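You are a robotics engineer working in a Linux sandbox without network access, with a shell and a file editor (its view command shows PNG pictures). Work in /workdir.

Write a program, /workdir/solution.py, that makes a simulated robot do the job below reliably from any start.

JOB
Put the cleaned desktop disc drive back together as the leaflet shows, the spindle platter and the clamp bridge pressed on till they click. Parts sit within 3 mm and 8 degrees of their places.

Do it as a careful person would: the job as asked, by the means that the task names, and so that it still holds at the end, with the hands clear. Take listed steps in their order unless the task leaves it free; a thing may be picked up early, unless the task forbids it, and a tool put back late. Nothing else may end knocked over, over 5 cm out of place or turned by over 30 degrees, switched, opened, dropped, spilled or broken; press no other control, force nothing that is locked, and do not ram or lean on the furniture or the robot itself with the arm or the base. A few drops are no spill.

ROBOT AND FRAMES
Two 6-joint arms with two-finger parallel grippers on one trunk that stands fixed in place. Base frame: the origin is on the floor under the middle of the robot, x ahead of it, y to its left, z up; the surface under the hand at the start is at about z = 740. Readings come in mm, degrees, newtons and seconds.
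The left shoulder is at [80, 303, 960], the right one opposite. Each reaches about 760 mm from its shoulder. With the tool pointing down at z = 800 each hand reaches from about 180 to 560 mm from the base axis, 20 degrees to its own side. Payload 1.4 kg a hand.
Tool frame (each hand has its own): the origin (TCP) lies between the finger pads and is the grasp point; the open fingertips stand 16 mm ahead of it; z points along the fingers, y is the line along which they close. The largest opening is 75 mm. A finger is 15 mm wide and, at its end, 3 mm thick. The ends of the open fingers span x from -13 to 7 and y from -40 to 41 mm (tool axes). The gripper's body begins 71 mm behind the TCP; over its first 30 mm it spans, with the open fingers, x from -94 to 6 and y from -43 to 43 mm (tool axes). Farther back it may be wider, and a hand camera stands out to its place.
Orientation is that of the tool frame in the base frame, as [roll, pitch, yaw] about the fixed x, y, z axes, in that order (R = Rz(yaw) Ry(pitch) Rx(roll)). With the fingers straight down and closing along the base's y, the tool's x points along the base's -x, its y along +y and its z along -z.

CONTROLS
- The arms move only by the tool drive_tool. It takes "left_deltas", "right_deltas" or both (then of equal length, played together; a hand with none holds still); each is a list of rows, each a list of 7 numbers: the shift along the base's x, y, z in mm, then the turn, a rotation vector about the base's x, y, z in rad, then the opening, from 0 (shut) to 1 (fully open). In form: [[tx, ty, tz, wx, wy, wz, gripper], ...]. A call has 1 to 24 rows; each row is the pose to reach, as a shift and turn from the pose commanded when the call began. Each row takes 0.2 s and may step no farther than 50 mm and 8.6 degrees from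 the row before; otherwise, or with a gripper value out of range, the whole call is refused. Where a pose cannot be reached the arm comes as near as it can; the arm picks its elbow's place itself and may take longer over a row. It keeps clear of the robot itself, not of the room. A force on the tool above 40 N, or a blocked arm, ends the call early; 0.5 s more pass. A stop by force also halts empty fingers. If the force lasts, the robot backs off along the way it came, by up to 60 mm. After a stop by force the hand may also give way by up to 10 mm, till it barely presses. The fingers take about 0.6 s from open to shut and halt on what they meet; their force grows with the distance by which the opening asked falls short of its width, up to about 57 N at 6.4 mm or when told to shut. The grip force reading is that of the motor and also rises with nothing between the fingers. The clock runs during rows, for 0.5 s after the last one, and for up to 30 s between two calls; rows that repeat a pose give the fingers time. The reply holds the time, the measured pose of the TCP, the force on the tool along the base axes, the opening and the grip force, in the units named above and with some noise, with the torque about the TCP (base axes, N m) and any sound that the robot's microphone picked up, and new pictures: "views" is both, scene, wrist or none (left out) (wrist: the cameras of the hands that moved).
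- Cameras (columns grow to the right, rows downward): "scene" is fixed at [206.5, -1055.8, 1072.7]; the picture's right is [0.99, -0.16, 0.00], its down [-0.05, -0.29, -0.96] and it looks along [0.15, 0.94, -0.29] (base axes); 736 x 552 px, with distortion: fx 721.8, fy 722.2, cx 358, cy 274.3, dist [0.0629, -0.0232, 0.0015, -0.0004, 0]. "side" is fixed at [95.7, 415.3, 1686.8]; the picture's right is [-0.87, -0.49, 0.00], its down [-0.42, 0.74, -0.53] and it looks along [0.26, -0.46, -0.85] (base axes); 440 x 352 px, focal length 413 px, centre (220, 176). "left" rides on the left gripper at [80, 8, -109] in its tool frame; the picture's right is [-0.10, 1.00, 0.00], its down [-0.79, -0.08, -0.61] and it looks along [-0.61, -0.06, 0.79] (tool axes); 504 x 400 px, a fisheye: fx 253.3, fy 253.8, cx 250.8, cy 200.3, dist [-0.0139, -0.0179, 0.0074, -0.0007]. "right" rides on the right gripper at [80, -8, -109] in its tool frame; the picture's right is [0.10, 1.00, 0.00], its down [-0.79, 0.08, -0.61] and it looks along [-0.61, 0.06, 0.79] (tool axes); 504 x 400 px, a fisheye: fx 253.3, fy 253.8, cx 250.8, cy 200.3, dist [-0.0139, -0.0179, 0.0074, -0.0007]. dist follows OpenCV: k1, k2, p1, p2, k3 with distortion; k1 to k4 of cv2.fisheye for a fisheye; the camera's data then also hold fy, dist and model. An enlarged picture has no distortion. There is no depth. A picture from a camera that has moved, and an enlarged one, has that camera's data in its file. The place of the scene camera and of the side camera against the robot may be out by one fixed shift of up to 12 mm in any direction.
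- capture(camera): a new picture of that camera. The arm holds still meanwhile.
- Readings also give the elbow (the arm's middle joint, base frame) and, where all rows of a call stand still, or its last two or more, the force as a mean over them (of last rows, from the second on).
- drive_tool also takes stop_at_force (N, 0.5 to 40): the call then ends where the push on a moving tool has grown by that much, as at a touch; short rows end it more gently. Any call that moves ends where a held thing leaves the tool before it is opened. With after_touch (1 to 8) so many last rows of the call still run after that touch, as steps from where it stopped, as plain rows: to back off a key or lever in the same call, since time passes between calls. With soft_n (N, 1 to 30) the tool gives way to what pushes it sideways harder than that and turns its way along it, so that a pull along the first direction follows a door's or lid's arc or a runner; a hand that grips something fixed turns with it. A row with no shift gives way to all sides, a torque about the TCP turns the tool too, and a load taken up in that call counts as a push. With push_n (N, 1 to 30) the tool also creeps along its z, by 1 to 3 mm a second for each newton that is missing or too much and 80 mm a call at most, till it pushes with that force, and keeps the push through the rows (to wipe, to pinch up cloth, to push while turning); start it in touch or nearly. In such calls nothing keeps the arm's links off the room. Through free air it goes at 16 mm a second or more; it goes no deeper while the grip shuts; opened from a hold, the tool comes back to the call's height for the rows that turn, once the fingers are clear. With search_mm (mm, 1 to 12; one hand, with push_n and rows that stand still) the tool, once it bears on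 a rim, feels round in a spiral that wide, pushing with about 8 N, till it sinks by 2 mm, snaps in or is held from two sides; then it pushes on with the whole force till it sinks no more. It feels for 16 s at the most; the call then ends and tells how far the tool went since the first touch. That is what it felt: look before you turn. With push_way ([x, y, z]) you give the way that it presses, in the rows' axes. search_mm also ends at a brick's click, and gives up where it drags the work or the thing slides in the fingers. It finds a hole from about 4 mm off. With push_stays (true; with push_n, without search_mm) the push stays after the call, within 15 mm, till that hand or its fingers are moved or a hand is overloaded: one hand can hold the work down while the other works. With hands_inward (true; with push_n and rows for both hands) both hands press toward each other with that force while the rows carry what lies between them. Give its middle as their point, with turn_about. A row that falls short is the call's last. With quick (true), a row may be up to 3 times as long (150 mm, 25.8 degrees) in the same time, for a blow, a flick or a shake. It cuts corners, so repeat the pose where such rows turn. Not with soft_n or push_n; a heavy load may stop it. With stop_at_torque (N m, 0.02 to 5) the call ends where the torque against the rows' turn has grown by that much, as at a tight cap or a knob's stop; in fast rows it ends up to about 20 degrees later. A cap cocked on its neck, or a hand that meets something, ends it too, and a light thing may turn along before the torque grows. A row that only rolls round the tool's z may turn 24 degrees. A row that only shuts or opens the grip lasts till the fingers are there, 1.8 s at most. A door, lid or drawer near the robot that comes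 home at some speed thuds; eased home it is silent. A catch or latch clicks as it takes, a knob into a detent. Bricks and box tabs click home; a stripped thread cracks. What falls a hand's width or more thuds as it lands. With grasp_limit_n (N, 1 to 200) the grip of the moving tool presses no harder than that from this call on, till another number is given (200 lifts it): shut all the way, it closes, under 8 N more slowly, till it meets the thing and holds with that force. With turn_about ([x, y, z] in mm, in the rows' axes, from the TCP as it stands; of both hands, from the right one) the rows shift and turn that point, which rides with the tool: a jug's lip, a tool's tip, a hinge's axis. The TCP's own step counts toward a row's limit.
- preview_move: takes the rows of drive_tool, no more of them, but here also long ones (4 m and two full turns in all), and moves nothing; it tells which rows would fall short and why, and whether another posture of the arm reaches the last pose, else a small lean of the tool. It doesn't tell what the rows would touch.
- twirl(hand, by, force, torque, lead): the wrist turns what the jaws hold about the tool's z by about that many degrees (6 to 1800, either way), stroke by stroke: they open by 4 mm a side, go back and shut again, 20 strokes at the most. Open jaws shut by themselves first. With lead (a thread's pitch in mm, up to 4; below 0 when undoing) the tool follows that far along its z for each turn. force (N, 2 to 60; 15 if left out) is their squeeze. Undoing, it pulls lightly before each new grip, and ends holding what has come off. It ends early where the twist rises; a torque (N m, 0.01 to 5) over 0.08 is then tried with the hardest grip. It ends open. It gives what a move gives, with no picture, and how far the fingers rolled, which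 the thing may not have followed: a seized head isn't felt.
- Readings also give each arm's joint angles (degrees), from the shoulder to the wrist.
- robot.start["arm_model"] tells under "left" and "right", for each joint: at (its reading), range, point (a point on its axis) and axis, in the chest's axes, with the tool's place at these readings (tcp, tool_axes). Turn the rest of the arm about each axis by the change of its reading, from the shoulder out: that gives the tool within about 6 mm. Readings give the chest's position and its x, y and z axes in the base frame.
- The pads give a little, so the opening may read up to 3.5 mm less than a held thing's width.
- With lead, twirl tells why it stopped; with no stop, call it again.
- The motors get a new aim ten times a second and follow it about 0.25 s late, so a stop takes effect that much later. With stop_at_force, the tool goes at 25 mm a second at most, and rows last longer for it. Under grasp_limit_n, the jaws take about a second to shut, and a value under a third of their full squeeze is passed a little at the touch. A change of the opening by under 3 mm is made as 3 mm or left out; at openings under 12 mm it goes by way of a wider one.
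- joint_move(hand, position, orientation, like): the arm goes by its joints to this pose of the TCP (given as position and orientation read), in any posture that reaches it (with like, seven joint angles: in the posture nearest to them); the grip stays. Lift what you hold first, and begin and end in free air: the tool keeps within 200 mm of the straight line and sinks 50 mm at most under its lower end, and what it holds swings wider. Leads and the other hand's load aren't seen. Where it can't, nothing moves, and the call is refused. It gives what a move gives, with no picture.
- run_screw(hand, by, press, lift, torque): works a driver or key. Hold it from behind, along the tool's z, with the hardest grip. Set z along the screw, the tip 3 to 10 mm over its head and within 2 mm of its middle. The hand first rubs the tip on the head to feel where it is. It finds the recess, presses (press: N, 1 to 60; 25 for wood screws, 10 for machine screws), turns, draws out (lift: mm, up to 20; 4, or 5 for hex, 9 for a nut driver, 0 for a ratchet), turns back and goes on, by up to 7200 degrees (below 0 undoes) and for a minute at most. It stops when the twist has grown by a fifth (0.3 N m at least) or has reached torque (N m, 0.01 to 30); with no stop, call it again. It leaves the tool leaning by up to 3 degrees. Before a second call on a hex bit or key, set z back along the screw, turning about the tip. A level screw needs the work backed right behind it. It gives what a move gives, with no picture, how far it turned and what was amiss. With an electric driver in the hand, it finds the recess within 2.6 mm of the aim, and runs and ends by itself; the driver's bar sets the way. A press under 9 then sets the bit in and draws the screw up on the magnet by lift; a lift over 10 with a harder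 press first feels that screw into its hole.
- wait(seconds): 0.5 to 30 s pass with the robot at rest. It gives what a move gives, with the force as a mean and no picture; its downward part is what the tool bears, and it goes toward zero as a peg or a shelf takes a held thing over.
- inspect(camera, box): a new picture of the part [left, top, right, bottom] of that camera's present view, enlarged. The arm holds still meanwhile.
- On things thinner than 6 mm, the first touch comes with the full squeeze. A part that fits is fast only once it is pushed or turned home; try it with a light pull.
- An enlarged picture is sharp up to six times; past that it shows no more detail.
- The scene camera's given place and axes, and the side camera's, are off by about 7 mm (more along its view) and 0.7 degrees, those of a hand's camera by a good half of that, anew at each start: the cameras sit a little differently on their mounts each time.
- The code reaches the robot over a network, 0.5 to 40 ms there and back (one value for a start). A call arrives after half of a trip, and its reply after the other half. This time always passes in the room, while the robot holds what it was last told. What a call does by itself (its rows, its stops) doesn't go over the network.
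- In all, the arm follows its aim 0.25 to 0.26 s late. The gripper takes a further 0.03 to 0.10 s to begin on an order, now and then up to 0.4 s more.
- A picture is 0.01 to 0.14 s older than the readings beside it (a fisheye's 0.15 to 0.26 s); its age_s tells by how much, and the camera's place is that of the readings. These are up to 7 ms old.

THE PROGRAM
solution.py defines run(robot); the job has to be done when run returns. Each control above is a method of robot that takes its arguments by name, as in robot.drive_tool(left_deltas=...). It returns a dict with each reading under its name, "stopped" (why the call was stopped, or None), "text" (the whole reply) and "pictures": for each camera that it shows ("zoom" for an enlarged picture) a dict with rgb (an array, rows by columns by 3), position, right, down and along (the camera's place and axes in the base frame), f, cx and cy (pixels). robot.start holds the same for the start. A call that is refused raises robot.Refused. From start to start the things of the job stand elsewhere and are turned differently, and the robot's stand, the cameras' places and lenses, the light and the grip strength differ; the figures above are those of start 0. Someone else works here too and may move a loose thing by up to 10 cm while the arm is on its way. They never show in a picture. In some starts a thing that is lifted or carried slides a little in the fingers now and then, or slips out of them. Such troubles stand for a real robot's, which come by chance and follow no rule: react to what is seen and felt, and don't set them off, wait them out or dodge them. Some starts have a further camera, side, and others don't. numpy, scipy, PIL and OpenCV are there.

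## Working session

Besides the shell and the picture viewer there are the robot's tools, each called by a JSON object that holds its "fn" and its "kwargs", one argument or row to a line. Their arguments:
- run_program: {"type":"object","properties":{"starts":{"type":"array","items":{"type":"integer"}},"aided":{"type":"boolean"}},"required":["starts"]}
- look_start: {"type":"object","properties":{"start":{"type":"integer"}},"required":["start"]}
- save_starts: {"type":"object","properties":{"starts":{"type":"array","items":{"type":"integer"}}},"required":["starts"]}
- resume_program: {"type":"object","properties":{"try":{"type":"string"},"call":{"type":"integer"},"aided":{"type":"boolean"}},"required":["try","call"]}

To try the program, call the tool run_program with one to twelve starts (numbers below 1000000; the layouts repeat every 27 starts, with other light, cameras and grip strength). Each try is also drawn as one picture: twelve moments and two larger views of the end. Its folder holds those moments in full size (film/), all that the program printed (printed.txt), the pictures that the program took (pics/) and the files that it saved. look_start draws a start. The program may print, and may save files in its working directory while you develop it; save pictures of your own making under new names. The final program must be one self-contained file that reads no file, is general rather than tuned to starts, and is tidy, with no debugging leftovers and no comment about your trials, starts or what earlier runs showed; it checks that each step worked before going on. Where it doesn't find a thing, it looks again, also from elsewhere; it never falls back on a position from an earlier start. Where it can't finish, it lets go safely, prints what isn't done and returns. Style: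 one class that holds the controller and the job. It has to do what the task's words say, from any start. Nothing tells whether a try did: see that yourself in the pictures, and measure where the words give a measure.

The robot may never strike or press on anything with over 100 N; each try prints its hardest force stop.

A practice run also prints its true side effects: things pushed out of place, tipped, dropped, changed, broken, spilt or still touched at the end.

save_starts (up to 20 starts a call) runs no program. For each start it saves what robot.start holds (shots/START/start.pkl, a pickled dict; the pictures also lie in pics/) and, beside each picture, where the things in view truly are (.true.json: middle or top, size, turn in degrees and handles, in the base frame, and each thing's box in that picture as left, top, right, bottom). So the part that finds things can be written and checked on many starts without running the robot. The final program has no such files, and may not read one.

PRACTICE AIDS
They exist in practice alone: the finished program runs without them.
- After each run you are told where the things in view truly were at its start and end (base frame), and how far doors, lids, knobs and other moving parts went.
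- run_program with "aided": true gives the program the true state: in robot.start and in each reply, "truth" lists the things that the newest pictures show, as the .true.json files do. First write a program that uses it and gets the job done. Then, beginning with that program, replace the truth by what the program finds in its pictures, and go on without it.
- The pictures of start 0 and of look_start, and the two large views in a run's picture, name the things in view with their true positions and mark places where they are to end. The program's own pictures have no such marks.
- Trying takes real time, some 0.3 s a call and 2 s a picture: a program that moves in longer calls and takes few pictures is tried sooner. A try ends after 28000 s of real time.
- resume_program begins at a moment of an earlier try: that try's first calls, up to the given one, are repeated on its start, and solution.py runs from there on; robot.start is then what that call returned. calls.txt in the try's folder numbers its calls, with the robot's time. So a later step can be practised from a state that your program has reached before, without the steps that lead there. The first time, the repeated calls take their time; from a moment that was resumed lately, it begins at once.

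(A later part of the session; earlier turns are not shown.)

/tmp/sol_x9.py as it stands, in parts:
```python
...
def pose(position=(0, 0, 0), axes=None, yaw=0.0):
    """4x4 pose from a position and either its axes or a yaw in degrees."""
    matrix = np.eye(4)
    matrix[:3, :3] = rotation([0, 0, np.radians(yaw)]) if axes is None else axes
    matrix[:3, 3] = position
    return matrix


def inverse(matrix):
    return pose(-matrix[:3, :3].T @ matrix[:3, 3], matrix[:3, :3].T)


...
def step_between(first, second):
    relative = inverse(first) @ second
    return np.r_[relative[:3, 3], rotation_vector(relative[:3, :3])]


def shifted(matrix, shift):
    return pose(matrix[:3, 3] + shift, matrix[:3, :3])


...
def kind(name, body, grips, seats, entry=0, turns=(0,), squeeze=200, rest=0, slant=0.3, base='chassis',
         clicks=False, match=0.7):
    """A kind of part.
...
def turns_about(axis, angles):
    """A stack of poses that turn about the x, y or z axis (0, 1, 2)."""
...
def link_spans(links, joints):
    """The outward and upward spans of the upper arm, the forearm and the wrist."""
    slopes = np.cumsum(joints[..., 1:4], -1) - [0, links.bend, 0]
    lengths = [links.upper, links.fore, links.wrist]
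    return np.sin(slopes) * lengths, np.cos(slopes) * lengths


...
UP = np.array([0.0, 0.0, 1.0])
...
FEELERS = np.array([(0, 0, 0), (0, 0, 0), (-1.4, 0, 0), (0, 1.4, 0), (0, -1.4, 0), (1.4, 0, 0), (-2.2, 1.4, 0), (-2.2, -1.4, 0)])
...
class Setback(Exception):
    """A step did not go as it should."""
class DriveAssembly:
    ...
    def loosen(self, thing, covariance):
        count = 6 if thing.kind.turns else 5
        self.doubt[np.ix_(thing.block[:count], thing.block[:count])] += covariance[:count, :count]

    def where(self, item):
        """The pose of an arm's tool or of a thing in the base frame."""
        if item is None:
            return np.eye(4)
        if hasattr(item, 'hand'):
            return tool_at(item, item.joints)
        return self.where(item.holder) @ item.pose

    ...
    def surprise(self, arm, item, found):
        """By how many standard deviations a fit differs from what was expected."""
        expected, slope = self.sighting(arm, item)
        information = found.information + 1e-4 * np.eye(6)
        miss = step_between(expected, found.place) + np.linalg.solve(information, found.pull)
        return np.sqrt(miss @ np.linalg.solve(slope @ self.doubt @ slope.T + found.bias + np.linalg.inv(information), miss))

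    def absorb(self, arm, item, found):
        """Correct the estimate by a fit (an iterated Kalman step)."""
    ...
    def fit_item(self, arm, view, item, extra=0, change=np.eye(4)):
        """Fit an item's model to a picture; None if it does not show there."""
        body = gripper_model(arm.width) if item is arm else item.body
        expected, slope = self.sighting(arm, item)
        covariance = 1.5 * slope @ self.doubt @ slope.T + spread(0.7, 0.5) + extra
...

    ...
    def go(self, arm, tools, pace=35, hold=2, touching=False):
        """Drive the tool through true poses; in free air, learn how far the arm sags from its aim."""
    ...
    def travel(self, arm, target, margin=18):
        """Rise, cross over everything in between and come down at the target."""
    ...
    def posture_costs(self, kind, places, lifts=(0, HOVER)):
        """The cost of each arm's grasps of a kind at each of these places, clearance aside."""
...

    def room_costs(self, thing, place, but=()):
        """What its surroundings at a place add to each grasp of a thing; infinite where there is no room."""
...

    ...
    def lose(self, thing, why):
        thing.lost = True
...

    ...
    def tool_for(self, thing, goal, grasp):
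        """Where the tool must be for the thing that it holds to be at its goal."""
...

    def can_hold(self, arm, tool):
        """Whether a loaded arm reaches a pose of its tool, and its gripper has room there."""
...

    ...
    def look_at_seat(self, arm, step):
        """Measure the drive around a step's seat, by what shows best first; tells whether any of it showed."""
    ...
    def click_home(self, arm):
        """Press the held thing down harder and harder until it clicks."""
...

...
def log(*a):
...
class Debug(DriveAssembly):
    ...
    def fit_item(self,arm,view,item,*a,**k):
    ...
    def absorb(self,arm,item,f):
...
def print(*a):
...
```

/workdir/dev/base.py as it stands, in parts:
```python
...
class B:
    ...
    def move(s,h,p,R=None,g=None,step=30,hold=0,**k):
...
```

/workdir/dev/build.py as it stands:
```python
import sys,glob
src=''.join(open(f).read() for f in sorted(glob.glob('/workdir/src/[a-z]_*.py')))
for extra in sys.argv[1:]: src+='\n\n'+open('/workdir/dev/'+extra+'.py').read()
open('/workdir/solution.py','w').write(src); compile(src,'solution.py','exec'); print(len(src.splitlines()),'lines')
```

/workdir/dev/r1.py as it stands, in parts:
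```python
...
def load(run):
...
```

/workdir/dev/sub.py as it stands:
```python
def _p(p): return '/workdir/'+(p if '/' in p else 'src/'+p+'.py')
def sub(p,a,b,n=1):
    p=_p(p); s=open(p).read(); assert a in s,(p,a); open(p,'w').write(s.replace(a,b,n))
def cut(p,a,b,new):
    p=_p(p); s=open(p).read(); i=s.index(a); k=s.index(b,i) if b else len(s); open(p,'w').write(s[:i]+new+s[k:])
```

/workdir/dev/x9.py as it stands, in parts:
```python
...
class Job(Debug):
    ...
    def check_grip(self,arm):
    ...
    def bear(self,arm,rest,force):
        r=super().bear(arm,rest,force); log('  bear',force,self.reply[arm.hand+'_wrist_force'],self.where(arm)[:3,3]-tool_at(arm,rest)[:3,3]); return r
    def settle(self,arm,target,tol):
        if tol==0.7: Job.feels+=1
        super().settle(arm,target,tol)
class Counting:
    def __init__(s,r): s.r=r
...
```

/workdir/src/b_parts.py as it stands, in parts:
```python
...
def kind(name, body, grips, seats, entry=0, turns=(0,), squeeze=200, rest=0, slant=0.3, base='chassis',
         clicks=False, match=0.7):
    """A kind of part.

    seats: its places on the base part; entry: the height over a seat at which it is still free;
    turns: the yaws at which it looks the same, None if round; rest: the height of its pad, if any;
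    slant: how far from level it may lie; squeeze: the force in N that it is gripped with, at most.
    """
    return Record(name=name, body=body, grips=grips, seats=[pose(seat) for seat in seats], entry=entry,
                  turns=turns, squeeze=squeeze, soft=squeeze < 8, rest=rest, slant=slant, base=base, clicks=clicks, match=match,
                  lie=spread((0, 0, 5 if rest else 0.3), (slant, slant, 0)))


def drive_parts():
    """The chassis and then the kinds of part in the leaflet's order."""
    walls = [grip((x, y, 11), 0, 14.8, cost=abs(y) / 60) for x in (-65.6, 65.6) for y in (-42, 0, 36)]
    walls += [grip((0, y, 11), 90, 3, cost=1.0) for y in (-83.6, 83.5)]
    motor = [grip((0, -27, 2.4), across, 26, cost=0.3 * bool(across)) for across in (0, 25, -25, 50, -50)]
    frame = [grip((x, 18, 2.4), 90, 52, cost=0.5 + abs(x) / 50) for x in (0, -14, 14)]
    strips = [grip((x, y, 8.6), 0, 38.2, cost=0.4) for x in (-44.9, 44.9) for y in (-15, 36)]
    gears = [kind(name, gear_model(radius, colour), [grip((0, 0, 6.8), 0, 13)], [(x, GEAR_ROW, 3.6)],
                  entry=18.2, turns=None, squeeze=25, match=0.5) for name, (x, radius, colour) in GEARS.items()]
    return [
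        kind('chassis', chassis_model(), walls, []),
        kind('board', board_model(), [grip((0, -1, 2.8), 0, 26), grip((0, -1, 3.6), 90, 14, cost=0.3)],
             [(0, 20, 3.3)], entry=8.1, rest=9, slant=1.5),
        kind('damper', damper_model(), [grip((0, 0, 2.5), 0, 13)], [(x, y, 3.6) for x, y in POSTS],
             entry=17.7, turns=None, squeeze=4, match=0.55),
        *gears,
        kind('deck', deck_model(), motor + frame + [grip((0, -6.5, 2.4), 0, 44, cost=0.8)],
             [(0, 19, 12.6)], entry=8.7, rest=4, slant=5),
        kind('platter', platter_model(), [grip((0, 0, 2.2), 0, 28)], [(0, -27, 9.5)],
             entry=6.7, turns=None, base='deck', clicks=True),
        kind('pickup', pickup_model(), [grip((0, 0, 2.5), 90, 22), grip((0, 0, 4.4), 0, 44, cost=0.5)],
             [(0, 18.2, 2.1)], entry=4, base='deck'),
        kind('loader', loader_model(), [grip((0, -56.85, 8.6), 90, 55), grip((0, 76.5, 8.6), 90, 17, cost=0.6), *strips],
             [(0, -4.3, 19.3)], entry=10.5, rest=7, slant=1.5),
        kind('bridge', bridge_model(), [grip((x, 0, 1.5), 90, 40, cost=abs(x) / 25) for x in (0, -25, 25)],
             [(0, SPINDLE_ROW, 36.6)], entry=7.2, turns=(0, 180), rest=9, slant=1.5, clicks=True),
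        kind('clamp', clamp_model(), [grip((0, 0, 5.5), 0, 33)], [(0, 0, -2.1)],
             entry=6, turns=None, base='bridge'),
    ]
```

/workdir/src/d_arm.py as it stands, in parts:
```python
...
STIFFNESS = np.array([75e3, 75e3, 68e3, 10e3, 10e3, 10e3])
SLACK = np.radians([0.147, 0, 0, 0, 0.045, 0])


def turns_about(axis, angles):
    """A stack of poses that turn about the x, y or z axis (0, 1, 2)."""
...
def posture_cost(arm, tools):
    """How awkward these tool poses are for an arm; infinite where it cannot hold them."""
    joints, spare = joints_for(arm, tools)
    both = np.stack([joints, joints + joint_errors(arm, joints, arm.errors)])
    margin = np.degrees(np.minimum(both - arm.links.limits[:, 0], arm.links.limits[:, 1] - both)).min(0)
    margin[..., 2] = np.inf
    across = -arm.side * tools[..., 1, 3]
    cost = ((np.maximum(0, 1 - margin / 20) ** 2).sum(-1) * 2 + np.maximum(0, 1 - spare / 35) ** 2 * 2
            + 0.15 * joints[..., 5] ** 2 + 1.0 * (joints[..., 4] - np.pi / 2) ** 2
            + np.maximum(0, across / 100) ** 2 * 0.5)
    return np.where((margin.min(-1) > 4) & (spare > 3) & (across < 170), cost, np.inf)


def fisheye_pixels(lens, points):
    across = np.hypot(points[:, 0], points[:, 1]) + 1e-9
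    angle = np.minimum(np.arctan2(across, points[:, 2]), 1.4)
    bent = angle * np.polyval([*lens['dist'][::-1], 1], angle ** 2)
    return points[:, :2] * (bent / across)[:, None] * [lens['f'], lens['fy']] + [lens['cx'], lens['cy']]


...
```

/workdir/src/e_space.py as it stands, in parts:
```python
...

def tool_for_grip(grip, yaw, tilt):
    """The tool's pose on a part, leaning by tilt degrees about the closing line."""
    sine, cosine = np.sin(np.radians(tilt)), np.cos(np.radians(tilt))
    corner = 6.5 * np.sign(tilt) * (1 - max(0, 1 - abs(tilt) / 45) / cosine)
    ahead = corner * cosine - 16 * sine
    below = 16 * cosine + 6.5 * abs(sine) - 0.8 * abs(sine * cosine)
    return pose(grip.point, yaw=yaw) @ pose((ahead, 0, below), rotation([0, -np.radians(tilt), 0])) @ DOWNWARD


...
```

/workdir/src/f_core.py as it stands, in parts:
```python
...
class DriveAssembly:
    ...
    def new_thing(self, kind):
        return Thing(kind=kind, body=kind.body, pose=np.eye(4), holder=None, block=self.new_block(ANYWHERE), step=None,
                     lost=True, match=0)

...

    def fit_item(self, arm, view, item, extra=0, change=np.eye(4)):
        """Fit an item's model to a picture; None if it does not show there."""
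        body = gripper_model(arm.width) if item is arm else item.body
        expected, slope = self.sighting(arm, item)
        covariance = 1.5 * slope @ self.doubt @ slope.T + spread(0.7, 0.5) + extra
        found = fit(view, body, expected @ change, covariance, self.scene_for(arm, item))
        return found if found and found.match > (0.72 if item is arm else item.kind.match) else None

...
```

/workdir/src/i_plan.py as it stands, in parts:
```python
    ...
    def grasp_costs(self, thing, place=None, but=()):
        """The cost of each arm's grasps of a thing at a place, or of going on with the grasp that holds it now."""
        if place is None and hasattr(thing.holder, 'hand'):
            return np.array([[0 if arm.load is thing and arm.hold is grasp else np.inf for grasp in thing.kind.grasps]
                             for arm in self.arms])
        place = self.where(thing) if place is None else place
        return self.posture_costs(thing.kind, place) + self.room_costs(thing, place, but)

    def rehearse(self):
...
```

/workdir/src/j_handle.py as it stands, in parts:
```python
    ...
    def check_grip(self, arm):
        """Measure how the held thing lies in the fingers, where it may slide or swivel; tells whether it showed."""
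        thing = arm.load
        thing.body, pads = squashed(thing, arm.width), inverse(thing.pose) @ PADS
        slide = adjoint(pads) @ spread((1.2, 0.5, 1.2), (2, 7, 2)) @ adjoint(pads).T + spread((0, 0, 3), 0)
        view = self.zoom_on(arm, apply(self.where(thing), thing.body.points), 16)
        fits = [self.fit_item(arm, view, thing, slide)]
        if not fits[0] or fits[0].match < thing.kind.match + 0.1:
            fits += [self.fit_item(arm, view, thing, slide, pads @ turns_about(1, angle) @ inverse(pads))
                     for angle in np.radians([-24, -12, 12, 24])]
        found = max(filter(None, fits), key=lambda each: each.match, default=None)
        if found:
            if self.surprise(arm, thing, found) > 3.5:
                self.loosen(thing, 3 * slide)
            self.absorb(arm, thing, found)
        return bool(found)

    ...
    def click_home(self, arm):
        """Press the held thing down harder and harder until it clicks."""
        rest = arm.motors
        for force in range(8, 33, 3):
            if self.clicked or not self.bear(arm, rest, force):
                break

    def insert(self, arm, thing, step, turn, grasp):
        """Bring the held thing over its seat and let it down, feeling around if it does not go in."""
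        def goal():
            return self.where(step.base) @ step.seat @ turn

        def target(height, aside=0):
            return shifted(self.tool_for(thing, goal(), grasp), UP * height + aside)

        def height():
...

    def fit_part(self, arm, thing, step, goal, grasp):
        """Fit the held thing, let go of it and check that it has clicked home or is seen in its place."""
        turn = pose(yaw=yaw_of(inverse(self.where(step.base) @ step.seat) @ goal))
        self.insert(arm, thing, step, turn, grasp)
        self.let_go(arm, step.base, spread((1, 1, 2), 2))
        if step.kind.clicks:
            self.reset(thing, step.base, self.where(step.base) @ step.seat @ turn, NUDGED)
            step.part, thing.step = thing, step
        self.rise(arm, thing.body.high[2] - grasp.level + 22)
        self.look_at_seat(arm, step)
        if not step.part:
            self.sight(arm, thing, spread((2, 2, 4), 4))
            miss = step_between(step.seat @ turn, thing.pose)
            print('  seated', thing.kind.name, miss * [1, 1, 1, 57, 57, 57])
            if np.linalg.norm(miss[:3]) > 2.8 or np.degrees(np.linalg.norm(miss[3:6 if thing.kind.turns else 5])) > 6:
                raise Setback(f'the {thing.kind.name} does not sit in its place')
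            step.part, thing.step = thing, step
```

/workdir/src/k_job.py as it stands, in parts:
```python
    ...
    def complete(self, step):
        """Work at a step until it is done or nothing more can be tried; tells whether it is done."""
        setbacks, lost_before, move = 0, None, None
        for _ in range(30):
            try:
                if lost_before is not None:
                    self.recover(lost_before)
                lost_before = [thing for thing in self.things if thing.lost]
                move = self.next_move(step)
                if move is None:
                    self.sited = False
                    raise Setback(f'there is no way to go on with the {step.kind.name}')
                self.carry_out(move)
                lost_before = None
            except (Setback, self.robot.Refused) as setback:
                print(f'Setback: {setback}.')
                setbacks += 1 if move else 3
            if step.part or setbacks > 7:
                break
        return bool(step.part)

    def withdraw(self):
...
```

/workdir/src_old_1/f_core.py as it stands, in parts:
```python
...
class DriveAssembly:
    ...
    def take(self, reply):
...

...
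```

{"fn": "run_program", "kwargs": {
  "starts": [12,25,3]
}}

```text
start 12: the program ran to its end; ended at 767 s after 729 calls; force stops 0; side effects: none; picture: runs/028_start12/film.png
truly, at the start (base frame, mm): drive chassis middle [503.0, -100.0, 762.0], turned -92.0 degrees; controller board middle [627.0, -314.0, 753.0], turned -93.0 degrees; rubber damper middle [464.0, -401.0, 744.0], turned 28.0 degrees; rubber damper middle [623.0, -190.0, 744.0], turned 57.0 degrees; rubber damper middle [618.0, -240.0, 744.0], turned -133.0 degrees; rubber damper middle [313.0, -371.0, 744.0], turned 28.0 degrees; motor deck middle [507.0, -274.0, 758.0], turned 106.0 degrees; laser pickup middle [384.0, -538.0, 745.0], turned -40.0 degrees; large gear middle [350.0, -299.0, 747.0], turned -123.0 degrees; small gear middle [567.0, -502.0, 747.0], turned -166.0 degrees; medium gear middle [287.0, -196.0, 747.0], turned 168.0 degrees; disc loader middle [352.0, 93.0, 746.0], turned 178.0 degrees; clamp disc middle [373.0, -37.0, 746.0], turned 55.0 degrees; spindle platter middle [365.0, -442.0, 745.0], turned -119.0 degrees; clamp bridge middle [438.0, 275.0, 753.0], turned -8.0 degrees; antistatic pad middle [493.0, 100.0, 747.0], turned -90.0 degrees
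truly, at the end (base frame, mm): drive chassis middle [503.0, -100.0, 762.0], turned -92.0 degrees; controller board middle [627.0, -314.0, 753.0], turned -93.0 degrees; rubber damper middle [464.0, -401.0, 744.0], turned 28.0 degrees; rubber damper middle [623.0, -190.0, 744.0], turned 57.0 degrees; rubber damper middle [618.0, -240.0, 744.0], turned -133.0 degrees; rubber damper middle [313.0, -371.0, 744.0], turned 28.0 degrees; motor deck middle [507.0, -274.0, 758.0], turned 106.0 degrees; laser pickup middle [384.0, -538.0, 745.0], turned -40.0 degrees; large gear middle [350.0, -299.0, 747.0], turned -123.0 degrees; small gear middle [567.0, -502.0, 747.0], turned -166.0 degrees; medium gear middle [287.0, -196.0, 747.0], turned 168.0 degrees; disc loader middle [352.0, 93.0, 746.0], turned 178.0 degrees; clamp disc middle [373.0, -37.0, 746.0], turned 55.0 degrees; spindle platter middle [365.0, -442.0, 745.0], turned -119.0 degrees; clamp bridge middle [438.0, 275.0, 753.0], turned -8.0 degrees; antistatic pad middle [498.0, -294.0, 745.0], turned -105.0 degrees
A mean -0.68 -0.10 sd 0.69 0.35 max 1.8
B mean 0.01 -0.12 sd 0.78 0.32 max 2.0
C mean -0.05 0.18 sd 0.55 0.40 max 1.3
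D mean -0.03 -0.23 sd 0.75 0.36 max 1.9

start 25: the program ran to its end; ended at 751 s after 726 calls; force stops 0; side effects: none; picture: runs/028_start25/film.png
truly, at the start (base frame, mm): drive chassis middle [515.0, -62.0, 762.0], turned 23.0 degrees; controller board middle [516.0, -409.0, 753.0], turned -91.0 degrees; rubber damper middle [375.0, -143.0, 744.0], turned 121.0 degrees; rubber damper middle [284.0, -30.0, 744.0], turned 19.0 degrees; rubber damper middle [416.0, -380.0, 744.0], turned -159.0 degrees; rubber damper middle [479.0, -355.0, 744.0], turned 35.0 degrees; motor deck middle [492.0, -267.0, 758.0], turned -94.0 degrees; laser pickup middle [509.0, -536.0, 745.0], turned -48.0 degrees; large gear middle [325.0, -345.0, 747.0], turned 115.0 degrees; small gear middle [352.0, -85.0, 747.0], turned 127.0 degrees; medium gear middle [358.0, -33.0, 747.0], turned -119.0 degrees; disc loader middle [473.0, 135.0, 756.0], turned -90.0 degrees; clamp disc middle [331.0, 27.0, 746.0], turned -112.0 degrees; spindle platter middle [318.0, -409.0, 745.0], turned -116.0 degrees; clamp bridge middle [560.0, 284.0, 753.0], turned -34.0 degrees; antistatic pad middle [477.0, 135.0, 747.0], turned -90.0 degrees
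truly, at the end (base frame, mm): drive chassis middle [515.0, -62.0, 762.0], turned 23.0 degrees; controller board middle [516.0, -409.0, 753.0], turned -91.0 degrees; rubber damper middle [375.0, -143.0, 744.0], turned 121.0 degrees; rubber damper middle [284.0, -30.0, 744.0], turned 19.0 degrees; rubber damper middle [416.0, -380.0, 744.0], turned -159.0 degrees; rubber damper middle [479.0, -355.0, 744.0], turned 35.0 degrees; motor deck middle [492.0, -267.0, 758.0], turned -94.0 degrees; laser pickup middle [509.0, -536.0, 745.0], turned -48.0 degrees; large gear middle [325.0, -345.0, 747.0], turned 115.0 degrees; small gear middle [352.0, -85.0, 747.0], turned 127.0 degrees; medium gear middle [358.0, -33.0, 747.0], turned -119.0 degrees; disc loader middle [473.0, 135.0, 756.0], turned -90.0 degrees; clamp disc middle [331.0, 27.0, 746.0], turned -112.0 degrees; spindle platter middle [318.0, -409.0, 745.0], turned -116.0 degrees; clamp bridge middle [560.0, 284.0, 753.0], turned -34.0 degrees; antistatic pad middle [477.0, 135.0, 747.0], turned -90.0 degrees
truly, parts that move: flat return box lid flap turns from 90 (shut) to 0 (open) degrees: 0 at the start, 0 to 0 on the way, 0 at the end
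A mean -0.40 0.12 sd 1.03 0.50 max 3.0
B mean -0.02 0.12 sd 0.65 0.44 max 1.7
C mean -0.35 -0.00 sd 0.73 0.28 max 1.5
D mean -0.13 -0.07 sd 0.94 0.40 max 3.2

start 3: the program ran to its end; ended at 761 s after 729 calls; force stops 0; side effects: none; picture: runs/028_start3/film.png
truly, at the start (base frame, mm): drive chassis middle [464.0, 74.0, 762.0], turned -95.0 degrees; controller board middle [551.0, -214.0, 753.0], turned -77.0 degrees; rubber damper middle [579.0, 74.0, 744.0], turned -55.0 degrees; rubber damper middle [456.0, -291.0, 744.0], turned 45.0 degrees; rubber damper middle [302.0, 74.0, 744.0], turned -43.0 degrees; rubber damper middle [543.0, -397.0, 744.0], turned -41.0 degrees; motor deck middle [385.0, -384.0, 748.0], turned 142.0 degrees; laser pickup middle [388.0, -225.0, 745.0], turned 97.0 degrees; large gear middle [531.0, -62.0, 747.0], turned 45.0 degrees; small gear middle [320.0, -120.0, 747.0], turned 47.0 degrees; medium gear middle [470.0, -231.0, 747.0], turned 41.0 degrees; disc loader middle [484.0, 280.0, 756.0], turned -86.0 degrees; clamp disc middle [312.0, 306.0, 746.0], turned -67.0 degrees; spindle platter middle [648.0, -289.0, 745.0], turned 32.0 degrees; clamp bridge middle [501.0, 413.0, 753.0], turned -7.0 degrees; antistatic pad middle [551.0, -214.0, 744.0], turned -77.0 degrees
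truly, at the end (base frame, mm): drive chassis middle [464.0, 74.0, 762.0], turned -95.0 degrees; controller board middle [551.0, -214.0, 753.0], turned -77.0 degrees; rubber damper middle [456.0, -291.0, 744.0], turned 45.0 degrees; rubber damper middle [302.0, 74.0, 744.0], turned -43.0 degrees; rubber damper middle [543.0, -397.0, 744.0], turned -41.0 degrees; motor deck middle [385.0, -384.0, 748.0], turned 142.0 degrees; laser pickup middle [388.0, -225.0, 745.0], turned 97.0 degrees; large gear middle [531.0, -62.0, 747.0], turned 45.0 degrees; small gear middle [320.0, -120.0, 747.0], turned 47.0 degrees; medium gear middle [470.0, -231.0, 747.0], turned 41.0 degrees; disc loader middle [484.0, 280.0, 756.0], turned -86.0 degrees; clamp disc middle [312.0, 306.0, 746.0], turned -67.0 degrees; spindle platter middle [648.0, -289.0, 745.0], turned 32.0 degrees; clamp bridge middle [501.0, 413.0, 753.0], turned -7.0 degrees; antistatic pad middle [543.0, -135.0, 745.0], turned -90.0 degrees; antistatic pad middle [551.0, -214.0, 744.0], turned -77.0 degrees
A mean -0.77 0.02 sd 0.96 0.41 max 2.9
B mean -0.20 -0.03 sd 0.56 0.27 max 1.3
C mean -0.13 -0.07 sd 0.61 0.40 max 1.3
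D mean 0.15 -0.20 sd 0.70 0.41 max 1.8
```

```bash
cd /workdir; export OMP_NUM_THREADS=1 OPENBLAS_NUM_THREADS=1; cat dev/env.py; cat > dev/g1.py <<'EOF'
exec(open('/workdir/dev/env.py').read())
import pickle
np.set_printoptions(precision=1,suppress=True,linewidth=200)
for s in (12,):
    out,raw,links=pickle.load(open('/workdir/runs/028_start%d/glide.pkl'%s,'rb'))
    for n,m,ti,r,t in out:
        if m in 'AB': print(n,m,ti,int(r),'rad',t[:,0],'z',t[:,2])
body,links=pickle.load(open('/workdir/runs/028_start12/body.pkl','rb'))
print(body[4][4][:1500])
EOF
timeout 100 python3 dev/g1.py | cut -c1-220
```

```text
import os,glob
exec(compile(''.join(open(f).read() for f in sorted(glob.glob('/workdir/src/[a-z]_*.py'))),'src','exec'))
exec(open('/workdir/dev/vis.py').read())
np.set_printoptions(precision=2,suppress=True,linewidth=190)
NAMES={'drive chassis':'chassis','controller board':'board','rubber damper':'damper','motor deck':'deck','laser pickup':'pickup','large gear':'white gear','small gear':'red gear','medium gear':'yellow gear','disc loader':'loader','clamp disc':'clamp','spindle platter':'platter','clamp bridge':'bridge'}
0 A 10 467 rad [ 0.3 -1.4] z [ 1.4 -7.9]
0 B 10 467 rad [-1.  -1.1  0.5 -0.3 -0.4  0.4  0.2  0.6 -1.2] z [ 5.3  4.7  5.6  4.3  3.8  1.  -0.1 -1.  -3.8]
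1 B 10 363 rad [-2.1 -1.6 -0.   1.  -0.6  0.3  1.1  0.6  0.4] z [ 7.4  5.8  6.3  4.6  3.   2.1  0.7 -1.8 -2.9]
1 A 10 363 rad [-0.6 -0.3] z [ 2.5 -7.5]
2 B 10 359 rad [ 1.5  1.2  0.3 -0.9  0.  -0.8 -0.4 -0.5 -0.3] z [ 8.7  8.6  6.8  4.7  4.1 -0.5 -0.1 -1.3 -2.5]
2 A 10 359 rad [-0.4 -1.5] z [ 1.1 -6.7]
3 A 10 417 rad [-0.1  0.5] z [ 1.3 -7.5]
3 B 10 417 rad [-0.4 -0.6  0.7 -0.9 -1.5 -0.6 -0.1  0.4  0.2] z [ 9.2  6.8  6.5  3.4  2.6 -0.3  0.2 -2.1 -3.1]
4 B 20 380 rad [-0.4  0.2 -0.2 -0.6 -0.7  0.4 -0.3 -0.3 -0.6] z [ 9.4  9.   6.2  4.2  3.5  1.8 -1.  -2.3 -4.1]
4 A 20 380 rad [-0.6 -1.3] z [ 1.9 -8.5]
5 A 30 487 rad [ 0.4 -0.8] z [ 1.7 -6.6]
5 B 30 487 rad [-1.1 -0.8  1.  -0.  -0.  -0.7  0.2 -0.6  0.3] z [ 4.8  6.2  6.1  4.8  3.7  0.1  0.5 -2.9 -2.9]
6 B 0 319 rad [ 2.4  0.6 -0.1  1.3  0.   0.8  0.5  0.4  0.2] z [13.9  8.2  5.8  5.3  2.9  2.   0.4 -1.6 -2.8]
6 A 0 319 rad [-1.2 -0.9] z [ 1.9 -6.7]
7 A 20 391 rad [-1.  -1.4] z [ 2.7 -6.9]
7 B 20 391 rad [-1.5 -1.4 -0.8  0.3 -0.3  0.7  1.   0.9 -0.8] z [ 7.3  7.1  5.8  4.6  2.3  2.7  0.1 -1.3 -5. ]
8 B 30 416 rad [-4.5 -1.8 -0.6  0.5  0.4  1.2 -0.9  0.4 -0.5] z [ 4.   5.1  5.8  4.9  2.6  2.7 -2.  -1.8 -4. ]
8 A 30 416 rad [ 0.5 -0.5] z [ 2.3 -7.7]
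9 A 20 443 rad [-0.2 -0.7] z [ 1.7 -7.5]
9 B 20 443 rad [-2.2 -0.9  0.1  0.3 -0.1  0.3  0.2  1.3  0.5] z [ 1.8  4.9  5.6  6.   0.6  1.  -0.1 -0.9 -1.8]
10 B 30 511 rad [ 1.7  1.5  0.3 -0.5 -0.3  0.8 -0.2  0.3 -0.2] z [11.4  9.6  5.9  2.8  2.9  3.  -0.6 -0.9 -3.5]
10 A 30 511 rad [-0.1 -1.5] z [ 2.4 -8.9]
11 B 30 508 rad [-0.5  0.   0.9  1.2  1.4  0.5 -0.   0.2  1. ] z [10.1  8.9  7.4  5.8  4.2  1.6 -1.2 -1.  -1.6]
11 A 30 508 rad [0.3 0.1] z [ 1.1 -6.7]
12 A 10 415 rad [-0.2  0.7] z [ 3.5 -5.4]
12 B 10 415 rad [-0.6 -0.5 -0.9 -0.   1.2  1.2 -0.  -0.  -0.3] z [ 9.9  8.   5.1  5.4  3.7  2.   0.7 -1.4 -3.4]
13 A 10 395 rad [ 0.1 -0.4] z [ 1.6 -6.9]
13 B 10 395 rad [-1.  -0.2  0.3  0.6 -1.3 -0.3 -0.8  0.4  0.8] z [ 7.5  7.8  7.   4.7  1.8  1.2 -0.  -1.4 -2.2]
14 B 10 411 rad [-1.6 -0.4 -0.6  0.   0.8 -0.3 -0.3 -0.5  0.8] z [ 8.6  7.   6.7  4.3  4.1  1.6  0.6 -1.8 -2. ]
14 A 10 411 rad [0.4 0.1] z [ 2.2 -6.7]
15 B 20 446 rad [-0.9 -0.5  0.  -1.5 -0.4  0.6 -1.9 -0.6  1.4] z [12.   9.9  8.   3.2  3.5  3.4 -1.2 -2.7 -2.1]
15 A 20 446 rad [-0.7 -0.6] z [ 1.3 -7.4]
16 B 30 390 rad [-0.8 -0.2  0.3  0.1 -0.3  0.8 -1.1  0.3 -0.5] z [ 3.7  6.7  5.9  4.9  2.3  1.4 -0.9 -1.1 -4.9]
16 A 30 390 rad [-0.1 -1.7] z [  2.7 -10.1]
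17 A 0 307 rad [-0.7 -0.7] z [ 3.1 -7.6]
17 B 0 307 rad [-1.6 -0.3  0.5 -0.6  1.4  0.1 -0.2  0.8 -0. ] z [ 5.6  6.9  5.6  3.7  3.2  1.4 -1.9 -0.9 -3.8]
every row is in reach
```

```bash
cd /workdir; export OMP_NUM_THREADS=1 OPENBLAS_NUM_THREADS=1; cat > dev/g2.py <<'EOF'
exec(open('/workdir/dev/env.py').read())
import pickle,re
np.set_printoptions(precision=0,suppress=True,linewidth=200)
body,links=pickle.load(open('/workdir/runs/028_start12/body.pkl','rb'))
print(links.base, np.degrees(links.limits).T, links.hand, links.wrist)
shown=0
for tilt,yaw,y,z,t,q,tools in body:
    rows=[(int(a),b) for a,b in re.findall(r'row (\d+): ([^;]*)',t)]
    b=[a for a,w in rows if 'body' in w]
    if rows and shown<2: print(t[:400]); shown+=1
    if b:
        i=b[0]-1; T=tools[i]; w=(T@pose(-links.hand))[:3,3]; out,up=link_spans(links,q[i])
        if z==760: print(tilt,yaw,y,z,'x',T[0,3],'wrist',w,'r %.0f'%np.hypot(*(w-links.base)[:2]),'J5 r %.0f z %.0f'%(links.shoulder+out[:2].sum(),links.base[2]+up[:2].sum()),np.degrees(q[i]))
EOF
timeout 100 python3 dev/g2.py | cut -c1-200
```

```text
[  60. -300.  960.] [[-148.  -88.    2.  -88.    2. -118.]
 [ 173.  118.  175.   88.  178.  118.]] [ 44.  -0. 166.] 74.02768506566711
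right hand would fall short: row 18, 19, 20 (row 18: the arm would meet the robot's body; short by 7.0 mm and 0.0 degrees; no clear posture reaches the last pose from here; it does with the tool turne
0 0 240 760 x 196.0 wrist [ 240. -240.  926.] r 190 J5 r 190 z 1000 [-18.  10. 154.  16.  90. -18.]
right hand would fall short: row 18, 19, 20 (row 18: the arm would meet the robot's body; short by 9.0 mm and 0.0 degrees; no clear posture reaches the last pose from here; it does with the tool turne
0 0 320 760 x 196.0 wrist [ 240. -320.  926.] r 181 J5 r 181 z 1000 [  6.   8. 156.  15.  90.   6.]
0 0 400 760 x 172.0 wrist [ 216. -400.  926.] r 185 J5 r 185 z 1000 [ 33.   9. 155.  15.  90.  33.]
10 0 0 760 x 268.0 wrist [283.   0. 931.] r 373 J5 r 366 z 1005 [-53.  36. 109.  29.  82. -53.]
10 0 80 760 x 268.0 wrist [283. -80. 931.] r 313 J5 r 304 z 1005 [-45.  27. 126.  20.  83. -44.]
10 0 160 760 x 268.0 wrist [ 283. -160.  931.] r 263 J5 r 252 z 1005 [-32.  19. 139.  13.  85. -32.]
10 0 240 760 x 268.0 wrist [ 283. -240.  931.] r 230 J5 r 218 z 1004 [-15.  13. 148.   9.  87. -15.]
10 0 320 760 x 268.0 wrist [ 283. -320.  931.] r 223 J5 r 211 z 1004 [  5.  12. 149.   8.  91.   5.]
10 0 400 760 x 268.0 wrist [ 283. -400.  931.] r 244 J5 r 232 z 1004 [ 24.  16. 144.  11.  94.  24.]
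20 0 0 760 x 292.0 wrist [277.   0. 931.] r 370 J5 r 354 z 1004 [-54.  35. 112.  21.  74. -52.]
20 0 80 760 x 292.0 wrist [277. -80. 931.] r 309 J5 r 290 z 1003 [-45.  25. 130.  11.  76. -44.]
20 0 160 760 x 292.0 wrist [ 277. -160.  931.] r 258 J5 r 236 z 1002 [-33.  17. 143.   3.  79. -31.]
20 0 240 760 x 292.0 wrist [ 277. -240.  931.] r 225 J5 r 200 z 1001 [-15.  11. 152.  -3.  85. -15.]
20 0 320 760 x 292.0 wrist [ 277. -320.  931.] r 217 J5 r 192 z 1001 [  5.  10. 154.  -4.  92.   5.]
20 0 400 760 x 292.0 wrist [ 277. -400.  931.] r 238 J5 r 215 z 1002 [ 25.  14. 148.  -0.  98.  23.]
35 0 0 760 x 316.0 wrist [257.   0. 921.] r 359 J5 r 332 z 991 [-57.  33. 119.   7.  61. -51.]
35 0 80 760 x 316.0 wrist [257. -80. 921.] r 295 J5 r 264 z 989 [-48.  24. 137.  -6.  65. -43.]
35 0 160 760 x 316.0 wrist [ 257. -160.  921.] r 241 J5 r 205 z 986 [-35.  17. 151. -18.  71. -30.]
35 0 240 760 x 304.0 wrist [ 245. -240.  921.] r 194 J5 r 153 z 983 [-18.  10. 164. -27.  80. -15.]
35 0 320 760 x 316.0 wrist [ 257. -320.  921.] r 198 J5 r 155 z 982 [  6.  11. 163. -29.  93.   5.]
35 0 400 760 x 316.0 wrist [ 257. -400.  921.] r 221 J5 r 181 z 984 [ 27.  14. 157. -23. 105.  23.]
10 40 0 760 x 244.0 wrist [255.   9. 931.] r 366 J5 r 353 z 1004 [-58.  35. 113.  23.  87. -18.]
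10 40 80 760 x 244.0 wrist [255. -71. 931.] r 301 J5 r 288 z 1004 [-50.  24. 130.  15.  88.  -9.]
10 40 160 760 x 244.0 wrist [ 255. -151.  931.] r 246 J5 r 233 z 1004 [-37.  16. 144.  10.  90.   3.]
10 40 240 760 x 244.0 wrist [ 255. -231.  931.] r 207 J5 r 195 z 1004 [-20.  10. 153.   8.  93.  20.]
10 40 320 760 x 244.0 wrist [ 255. -311.  931.] r 195 J5 r 186 z 1005 [  3.   8. 155.  10.  97.  43.]
10 40 400 760 x 208.0 wrist [ 219. -391.  931.] r 183 J5 r 179 z 1005 [ 30.   6. 157.  13.  99.  69.]
10 -40 0 760 x 256.0 wrist [267.  -9. 931.] r 357 J5 r 358 z 1005 [-55.  35. 111.  35.  80. -95.]
10 -40 80 760 x 256.0 wrist [267. -89. 931.] r 295 J5 r 294 z 1005 [-45.  25. 129.  25.  80. -85.]
10 -40 160 760 x 256.0 wrist [ 267. -169.  931.] r 245 J5 r 241 z 1005 [-32.  17. 142.  18.  80. -72.]
10 -40 240 760 x 256.0 wrist [ 267. -249.  931.] r 213 J5 r 205 z 1005 [-14.  11. 150.  12.  82. -53.]
10 -40 320 760 x 256.0 wrist [ 267. -329.  931.] r 209 J5 r 198 z 1005 [  8.  10. 152.   9.  85. -32.]
10 -40 400 760 x 256.0 wrist [ 267. -409.  931.] r 234 J5 r 222 z 1004 [ 28.  14. 147.   9.  88. -12.]
25 40 0 760 x 268.0 wrist [245. -19. 929.] r 336 J5 r 306 z 997 [-57.  28. 126.   1.  83. -15.]
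25 40 80 760 x 268.0 wrist [245. -99. 929.] r 273 J5 r 241 z 996 [-47.  19. 142.  -6.  87.  -7.]
25 40 160 760 x 268.0 wrist [ 245. -179.  929.] r 220 J5 r 189 z 996 [-33.  11. 155. -11.  93.   6.]
25 40 240 760 x 268.0 wrist [ 245. -259.  929.] r 189 J5 r 161 z 998 [-12.   6. 161.  -9. 101.  25.]
25 40 320 760 x 268.0 wrist [ 245. -339.  929.] r 189 J5 r 168 z 1000 [ 12.   6. 159.  -1. 109.  49.]
25 40 400 760 x 220.0 wrist [ 197. -419.  929.] r 182 J5 r 176 z 1003 [ 41.   7. 157.  12. 115.  80.]
25 -40 0 760 x 280.0 wrist [257.  20. 929.] r 375 J5 r 380 z 1003 [-58.  39. 105.  40.  65. -99.]
25 -40 80 760 x 280.0 wrist [257. -60. 929.] r 310 J5 r 310 z 1003 [-51.  28. 125.  28.  65. -91.]
25 -40 160 760 x 280.0 wrist [ 257. -140.  929.] r 253 J5 r 247 z 1003 [-39.  18. 141.  16.  65. -78.]
25 -40 240 760 x 280.0 wrist [ 257. -220.  929.] r 212 J5 r 196 z 1002 [-22.  11. 153.   4.  68. -60.]
25 -40 320 760 x 280.0 wrist [ 257. -300.  929.] r 197 J5 r 172 z 999 [  0.   7. 159.  -5.  74. -37.]
25 -40 400 760 x 280.0 wrist [ 257. -380.  929.] r 213 J5 r 183 z 997 [ 22.  10. 156. -10.  83. -16.]
0 70 0 760 x 220.0 wrist [235.  41. 926.] r 384 J5 r 384 z 1000 [-63.  40. 104.  36.  90.   7.]
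0 70 80 760 x 220.0 wrist [235. -39. 926.] r 314 J5 r 314 z 1000 [-56.  29. 124.  27.  90.  14.]
0 70 160 760 x 220.0 wrist [ 235. -119.  926.] r 252 J5 r 252 z 1000 [-46.  20. 140.  21.  90.  24.]
0 70 240 760 x 220.0 wrist [ 235. -199.  926.] r 202 J5 r 202 z 1000 [-30.  12. 151.  17.  90.  40.]
0 70 320 760 x 220.0 wrist [ 235. -279.  926.] r 176 J5 r 176 z 1000 [ -7.   8. 157.  15.  90.  63.]
0 70 400 760 x 220.0 wrist [ 235. -359.  926.] r 184 J5 r 184 z 1000 [ 19.   9. 156.  15.  90.  89.]
0 -70 80 760 x 220.0 wrist [ 235. -121.  926.] r 250 J5 r 250 z 1000 [ -46.   19.  140.   20.   90. -116.]
0 -70 160 760 x 220.0 wrist [ 235. -201.  926.] r 201 J5 r 201 z 1000 [-29.  12. 152.  16.  90. -99.]
0 -70 240 760 x 220.0 wrist [ 235. -281.  926.] r 176 J5 r 176 z 1000 [ -6.   8. 157.  15.  90. -76.]
0 -70 320 760 x 220.0 wrist [ 235. -361.  926.] r 186 J5 r 186 z 1000 [ 19.   9. 155.  15.  90. -51.]
0 -70 400 760 x 220.0 wrist [ 235. -441.  926.] r 225 J5 r 225 z 1000 [ 39.  16. 146.  18.  90. -31.]
-10 0 320 760 x 172.0 wrist [ 244. -320.  916.] r 185 J5 r 198 z 989 [  6.  15. 153.  22.  89.   6.]
```

```bash
cd /workdir; export OMP_NUM_THREADS=1 OPENBLAS_NUM_THREADS=1; cp -r src src_old_5
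cat > /tmp/e.py <<'EOF'
exec(open('/workdir/dev/sub.py').read())
sub('d_arm',"SLACK = np.radians([0.147, 0, 0, 0, 0.045, 0])\n","""SLACK = np.radians([0.147, 0, 0, 0, 0.045, 0])
# The camera and the ends of the gripper's rail must stay ahead of the robot's stand or above it.
BULGES, STAND_FRONT, STAND_TOP = np.array([(80, 0, -109, 1), (-20, 45, -85, 1), (-20, -45, -85, 1)]), 198, 864
""")
cut('d_arm',"    margin[..., 2] = np.inf\n","def fisheye_pixels","""    margin[..., 2] = 3 * (153 - np.degrees(joints[..., 2]))
    across, bulges = -arm.side * tools[..., 1, 3], tools @ BULGES.T
    room = np.maximum(bulges[..., 0, :] - STAND_FRONT, bulges[..., 2, :] - STAND_TOP).min(-1)
    cost = ((np.maximum(0, 1 - margin / 20) ** 2).sum(-1) * 2 + np.maximum(0, 1 - spare / 35) ** 2 * 2
            + 0.15 * joints[..., 5] ** 2 + 1.0 * (joints[..., 4] - np.pi / 2) ** 2
            + np.maximum(0, across / 100) ** 2 * 0.5 + np.maximum(0, 1 - room / 15) ** 2)
    return np.where((margin.min(-1) > 4) & (spare > 3) & (across < 170) & (room > 0), cost, np.inf)


""")
# shun
sub('f_core',"lost=True, match=0)","lost=True, match=0, tried=np.zeros((2, len(kind.grasps))))")
sub('i_plan',"""        place = self.where(thing) if place is None else place
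        return self.posture_costs(thing.kind, place) + self.room_costs(thing, place, but)
""","""        place = self.where(thing) if place is None else place
        return self.posture_costs(thing.kind, place) + self.room_costs(thing, place, but) + thing.tried
""")
sub('k_job',"""                setbacks += 1 if move else 3
""","""                setbacks += 1 if move else 3
                if move:
                    move.thing.tried[int(move.arm.side < 0)] += [0.7 * (grasp.tilt == move.take.tilt)
                                                                 for grasp in move.thing.kind.grasps]
""")
sub('k_job',"""                lost_before = [thing for thing in self.things if thing.lost]
""","""                lost_before, move = [thing for thing in self.things if thing.lost], None
""")
# low match in the fingers
sub('f_core',"def fit_item(self, arm, view, item, extra=0, change=np.eye(4)):","def fit_item(self, arm, view, item, extra=0, change=np.eye(4), share=1.0):")
sub('f_core',"found.match > (0.72 if item is arm else item.kind.match) else None","found.match > share * (0.72 if item is arm else item.kind.match) else None")
cut('j_handle',"        fits = [self.fit_item(arm, view, thing, slide)]","    def tool_for","""        fits = [self.fit_item(arm, view, thing, slide, share=0.5)]
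        if not fits[0] or fits[0].match < thing.kind.match + 0.05:
            fits += [self.fit_item(arm, view, thing, slide, pads @ turns_about(1, angle) @ inverse(pads))
                     for angle in np.radians([-24, -12, 12, 24])]
        found = max(filter(None, fits), key=lambda each: each.match, default=None)
        if found and self.surprise(arm, thing, found) > 3.5:
            if found.match < thing.kind.match:
                return False
            self.loosen(thing, 3 * slide)
        if found:
            self.absorb(arm, thing, found)
        return bool(found)

""")
sub('b_parts',"clicks=False, match=0.7):","clicks=False, match=0.7, lead=(0, 0, 0), proud=2.5):")
sub('b_parts',"""    slant: how far from level it may lie; squeeze: the force in N that it is gripped with, at most.
""","""    slant: how far from level it may lie; squeeze: the force in N that it is gripped with, at most;
    match: the least share of its edges that a picture must show; lead: its offset on the way in;
    proud: how high over its seat it may stay until it is let go.
""")
sub('b_parts',"""rest=rest, slant=slant, base=base, clicks=clicks, match=match,
                  lie=""","""rest=rest, slant=slant, base=base,
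                  clicks=clicks, match=match, lead=np.array(lead, float), proud=proud,
                  lie=""")
sub('b_parts',"entry=17.7, turns=None, squeeze=4, match=0.55)","entry=17.7, turns=None, squeeze=4, match=0.55, proud=7)")
sub('b_parts',"squeeze=25, match=0.5)","squeeze=25, match=0.5, proud=7)")
sub('b_parts',"entry=10.5, rest=7, slant=1.5)","entry=10.5, rest=7, slant=1.5, lead=(0, -1.5, 0))")
sub('b_parts',"entry=6, turns=None, base='bridge')","entry=6, turns=None, base='bridge', proud=3.5)")
sub('b_parts',"entry=6.7, turns=None, base='deck', clicks=True)","entry=6.7, turns=None, base='deck', clicks=True, match=0.65)")
sub('j_handle',"for force in range(8, 33, 3):","for force in range(8, 30, 3):")
cut('j_handle',"    def insert(self","    def fit_part",'''    def glide(self, arm, tool):
        """Lower the tool past a pose in short steps that are each corrected sideways, until it is 3 mm below."""
        for height in (7, 5, 3, 1.3, -0.4, -2, -3.6, -3.6, -3.6):
            self.go(arm, [shifted(tool, UP * height)], pace=8, hold=1)
            print('  glide', self.where(arm)[:3, 3] - tool[:3, 3])
            if self.where(arm)[2, 3] < tool[2, 3] - 3:
                break

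    def insert(self, arm, thing, step, turn, grasp):
        """Bring the held thing over its seat and let it down, feeling around if it does not go in."""
        def goal():
            return self.where(step.base) @ step.seat @ turn

        def target(height, aside=0):
            return shifted(self.tool_for(thing, goal(), grasp), UP * height + aside)

        def height():
            self.check_grip(arm)
            self.look_at_seat(arm, step)
            print('  offset', step_between(goal(), self.where(thing)) * [1, 1, 1, 57, 57, 57], self.reply[arm.hand + '_wrist_force'])
            return self.where(thing)[2, 3] - goal()[2, 3]

        kind, entry, self.clicked = step.kind, step.kind.entry, False
        self.travel(arm, target(entry + 16 + thing.body.radius / 5))
        if not self.look_at_seat(arm, step):
            self.lose(self.chassis, 'is not where it should be')
        for aside in FEELERS @ pose(yaw=-np.degrees(arm.joints[0]))[:3, :3].T:
            if not (self.check_grip(arm) and self.can_hold(arm, target(0))):
                raise Setback(f'the {kind.name} has slid in the fingers')
            lead = aside + goal()[:3, :3] @ kind.lead
            self.go(arm, [target(entry + 12, lead), target(entry + 8, lead)], pace=6)
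            height()
            self.glide(arm, target(entry, lead))
            if height() < entry - 2:
                self.go(arm, [target(entry / 3, lead / 2), target(-2)], pace=3, touching=True)
                self.bear(arm, arm.motors, 3.5)
                if kind.clicks:
                    self.click_home(arm)
                self.bear(arm, arm.motors, 1)
                if self.clicked if kind.clicks else height() < kind.proud:
                    return
            self.go(arm, [shifted(self.where(arm), UP * (target(entry + 12)[2, 3] - self.where(arm)[2, 3]))], pace=4)
        raise Setback(f'the {kind.name} does not go in')

''')
sub('dev/x9.py',"""    def settle(self,arm,target,tol):
        if tol==0.7: Job.feels+=1
        super().settle(arm,target,tol)
""","""    def glide(self,arm,tool):
        Job.feels+=1; super().glide(arm,tool)
    def set_fingers(self,arm,opening,force=200):
        super().set_fingers(arm,opening,force)
        if opening==0: log('  shut w %.1f F %.1f'%(arm.width,self.reply[arm.hand+'_grasp_force']))
""")
EOF
python3 /tmp/e.py && python3 dev/build.py debug x9; cat dev/p2.py
```

```text
1988 lines
exec(open('/workdir/dev/lay.py').read())
ims=[]; V='-v' in sys.argv
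def show(m): return '%s%s%d'%(m.thing.kind.name[:3],m.arm.hand[0].upper(),m.take.tilt)+('' if m.step else '>(%d,%d%s)'%(*m.goal[:2,3],',%d'%yaw_of(m.goal) if m.thing.kind.turns else ''))+('[%.0f]'%m.cost if m.cost>5 else '')
def do(j,m):
    t=m.thing
    if m.step: t.holder=m.step.base; t.pose=inverse(j.where(t.holder))@m.goal; t.step=m.step; m.step.part=t
    else: t.pose=m.goal
for s in [int(a) for a in sys.argv[1:] if a!='-v'] or range(27):
    j=layout(s); t0=time.time(); out=[]
    for k in range(8):
        m=j.site_move()
        if not m: break
        out.append(show(m)); do(j,m)
    t1=time.time(); I=picture(j); cv2.putText(I,str(s),(3,14),0,.5,(255,255,255),1); ims.append(I); out.append('|%.0f|'%j.outlook(j.where(j.chassis)[None])[0])
    for st in j.steps:
        for k in range(6):
            m=j.step_move(st)
            if not m: out.append('FAIL-'+st.kind.name); break
            out.append(show(m)); do(j,m)
            if st.part: break
        if not st.part:
            t=next(t for t in j.things if t.kind is st.kind and not t.step); t.holder=st.base; t.pose=st.seat; t.step=st; st.part=t; t.lost=False
    print(s,'%.0f+%.0fs'%(t1-t0,time.time()-t1),' '.join(out),flush=True)
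sheet(ims,'/workdir/view/p%s.png'%sys.argv[1])
```

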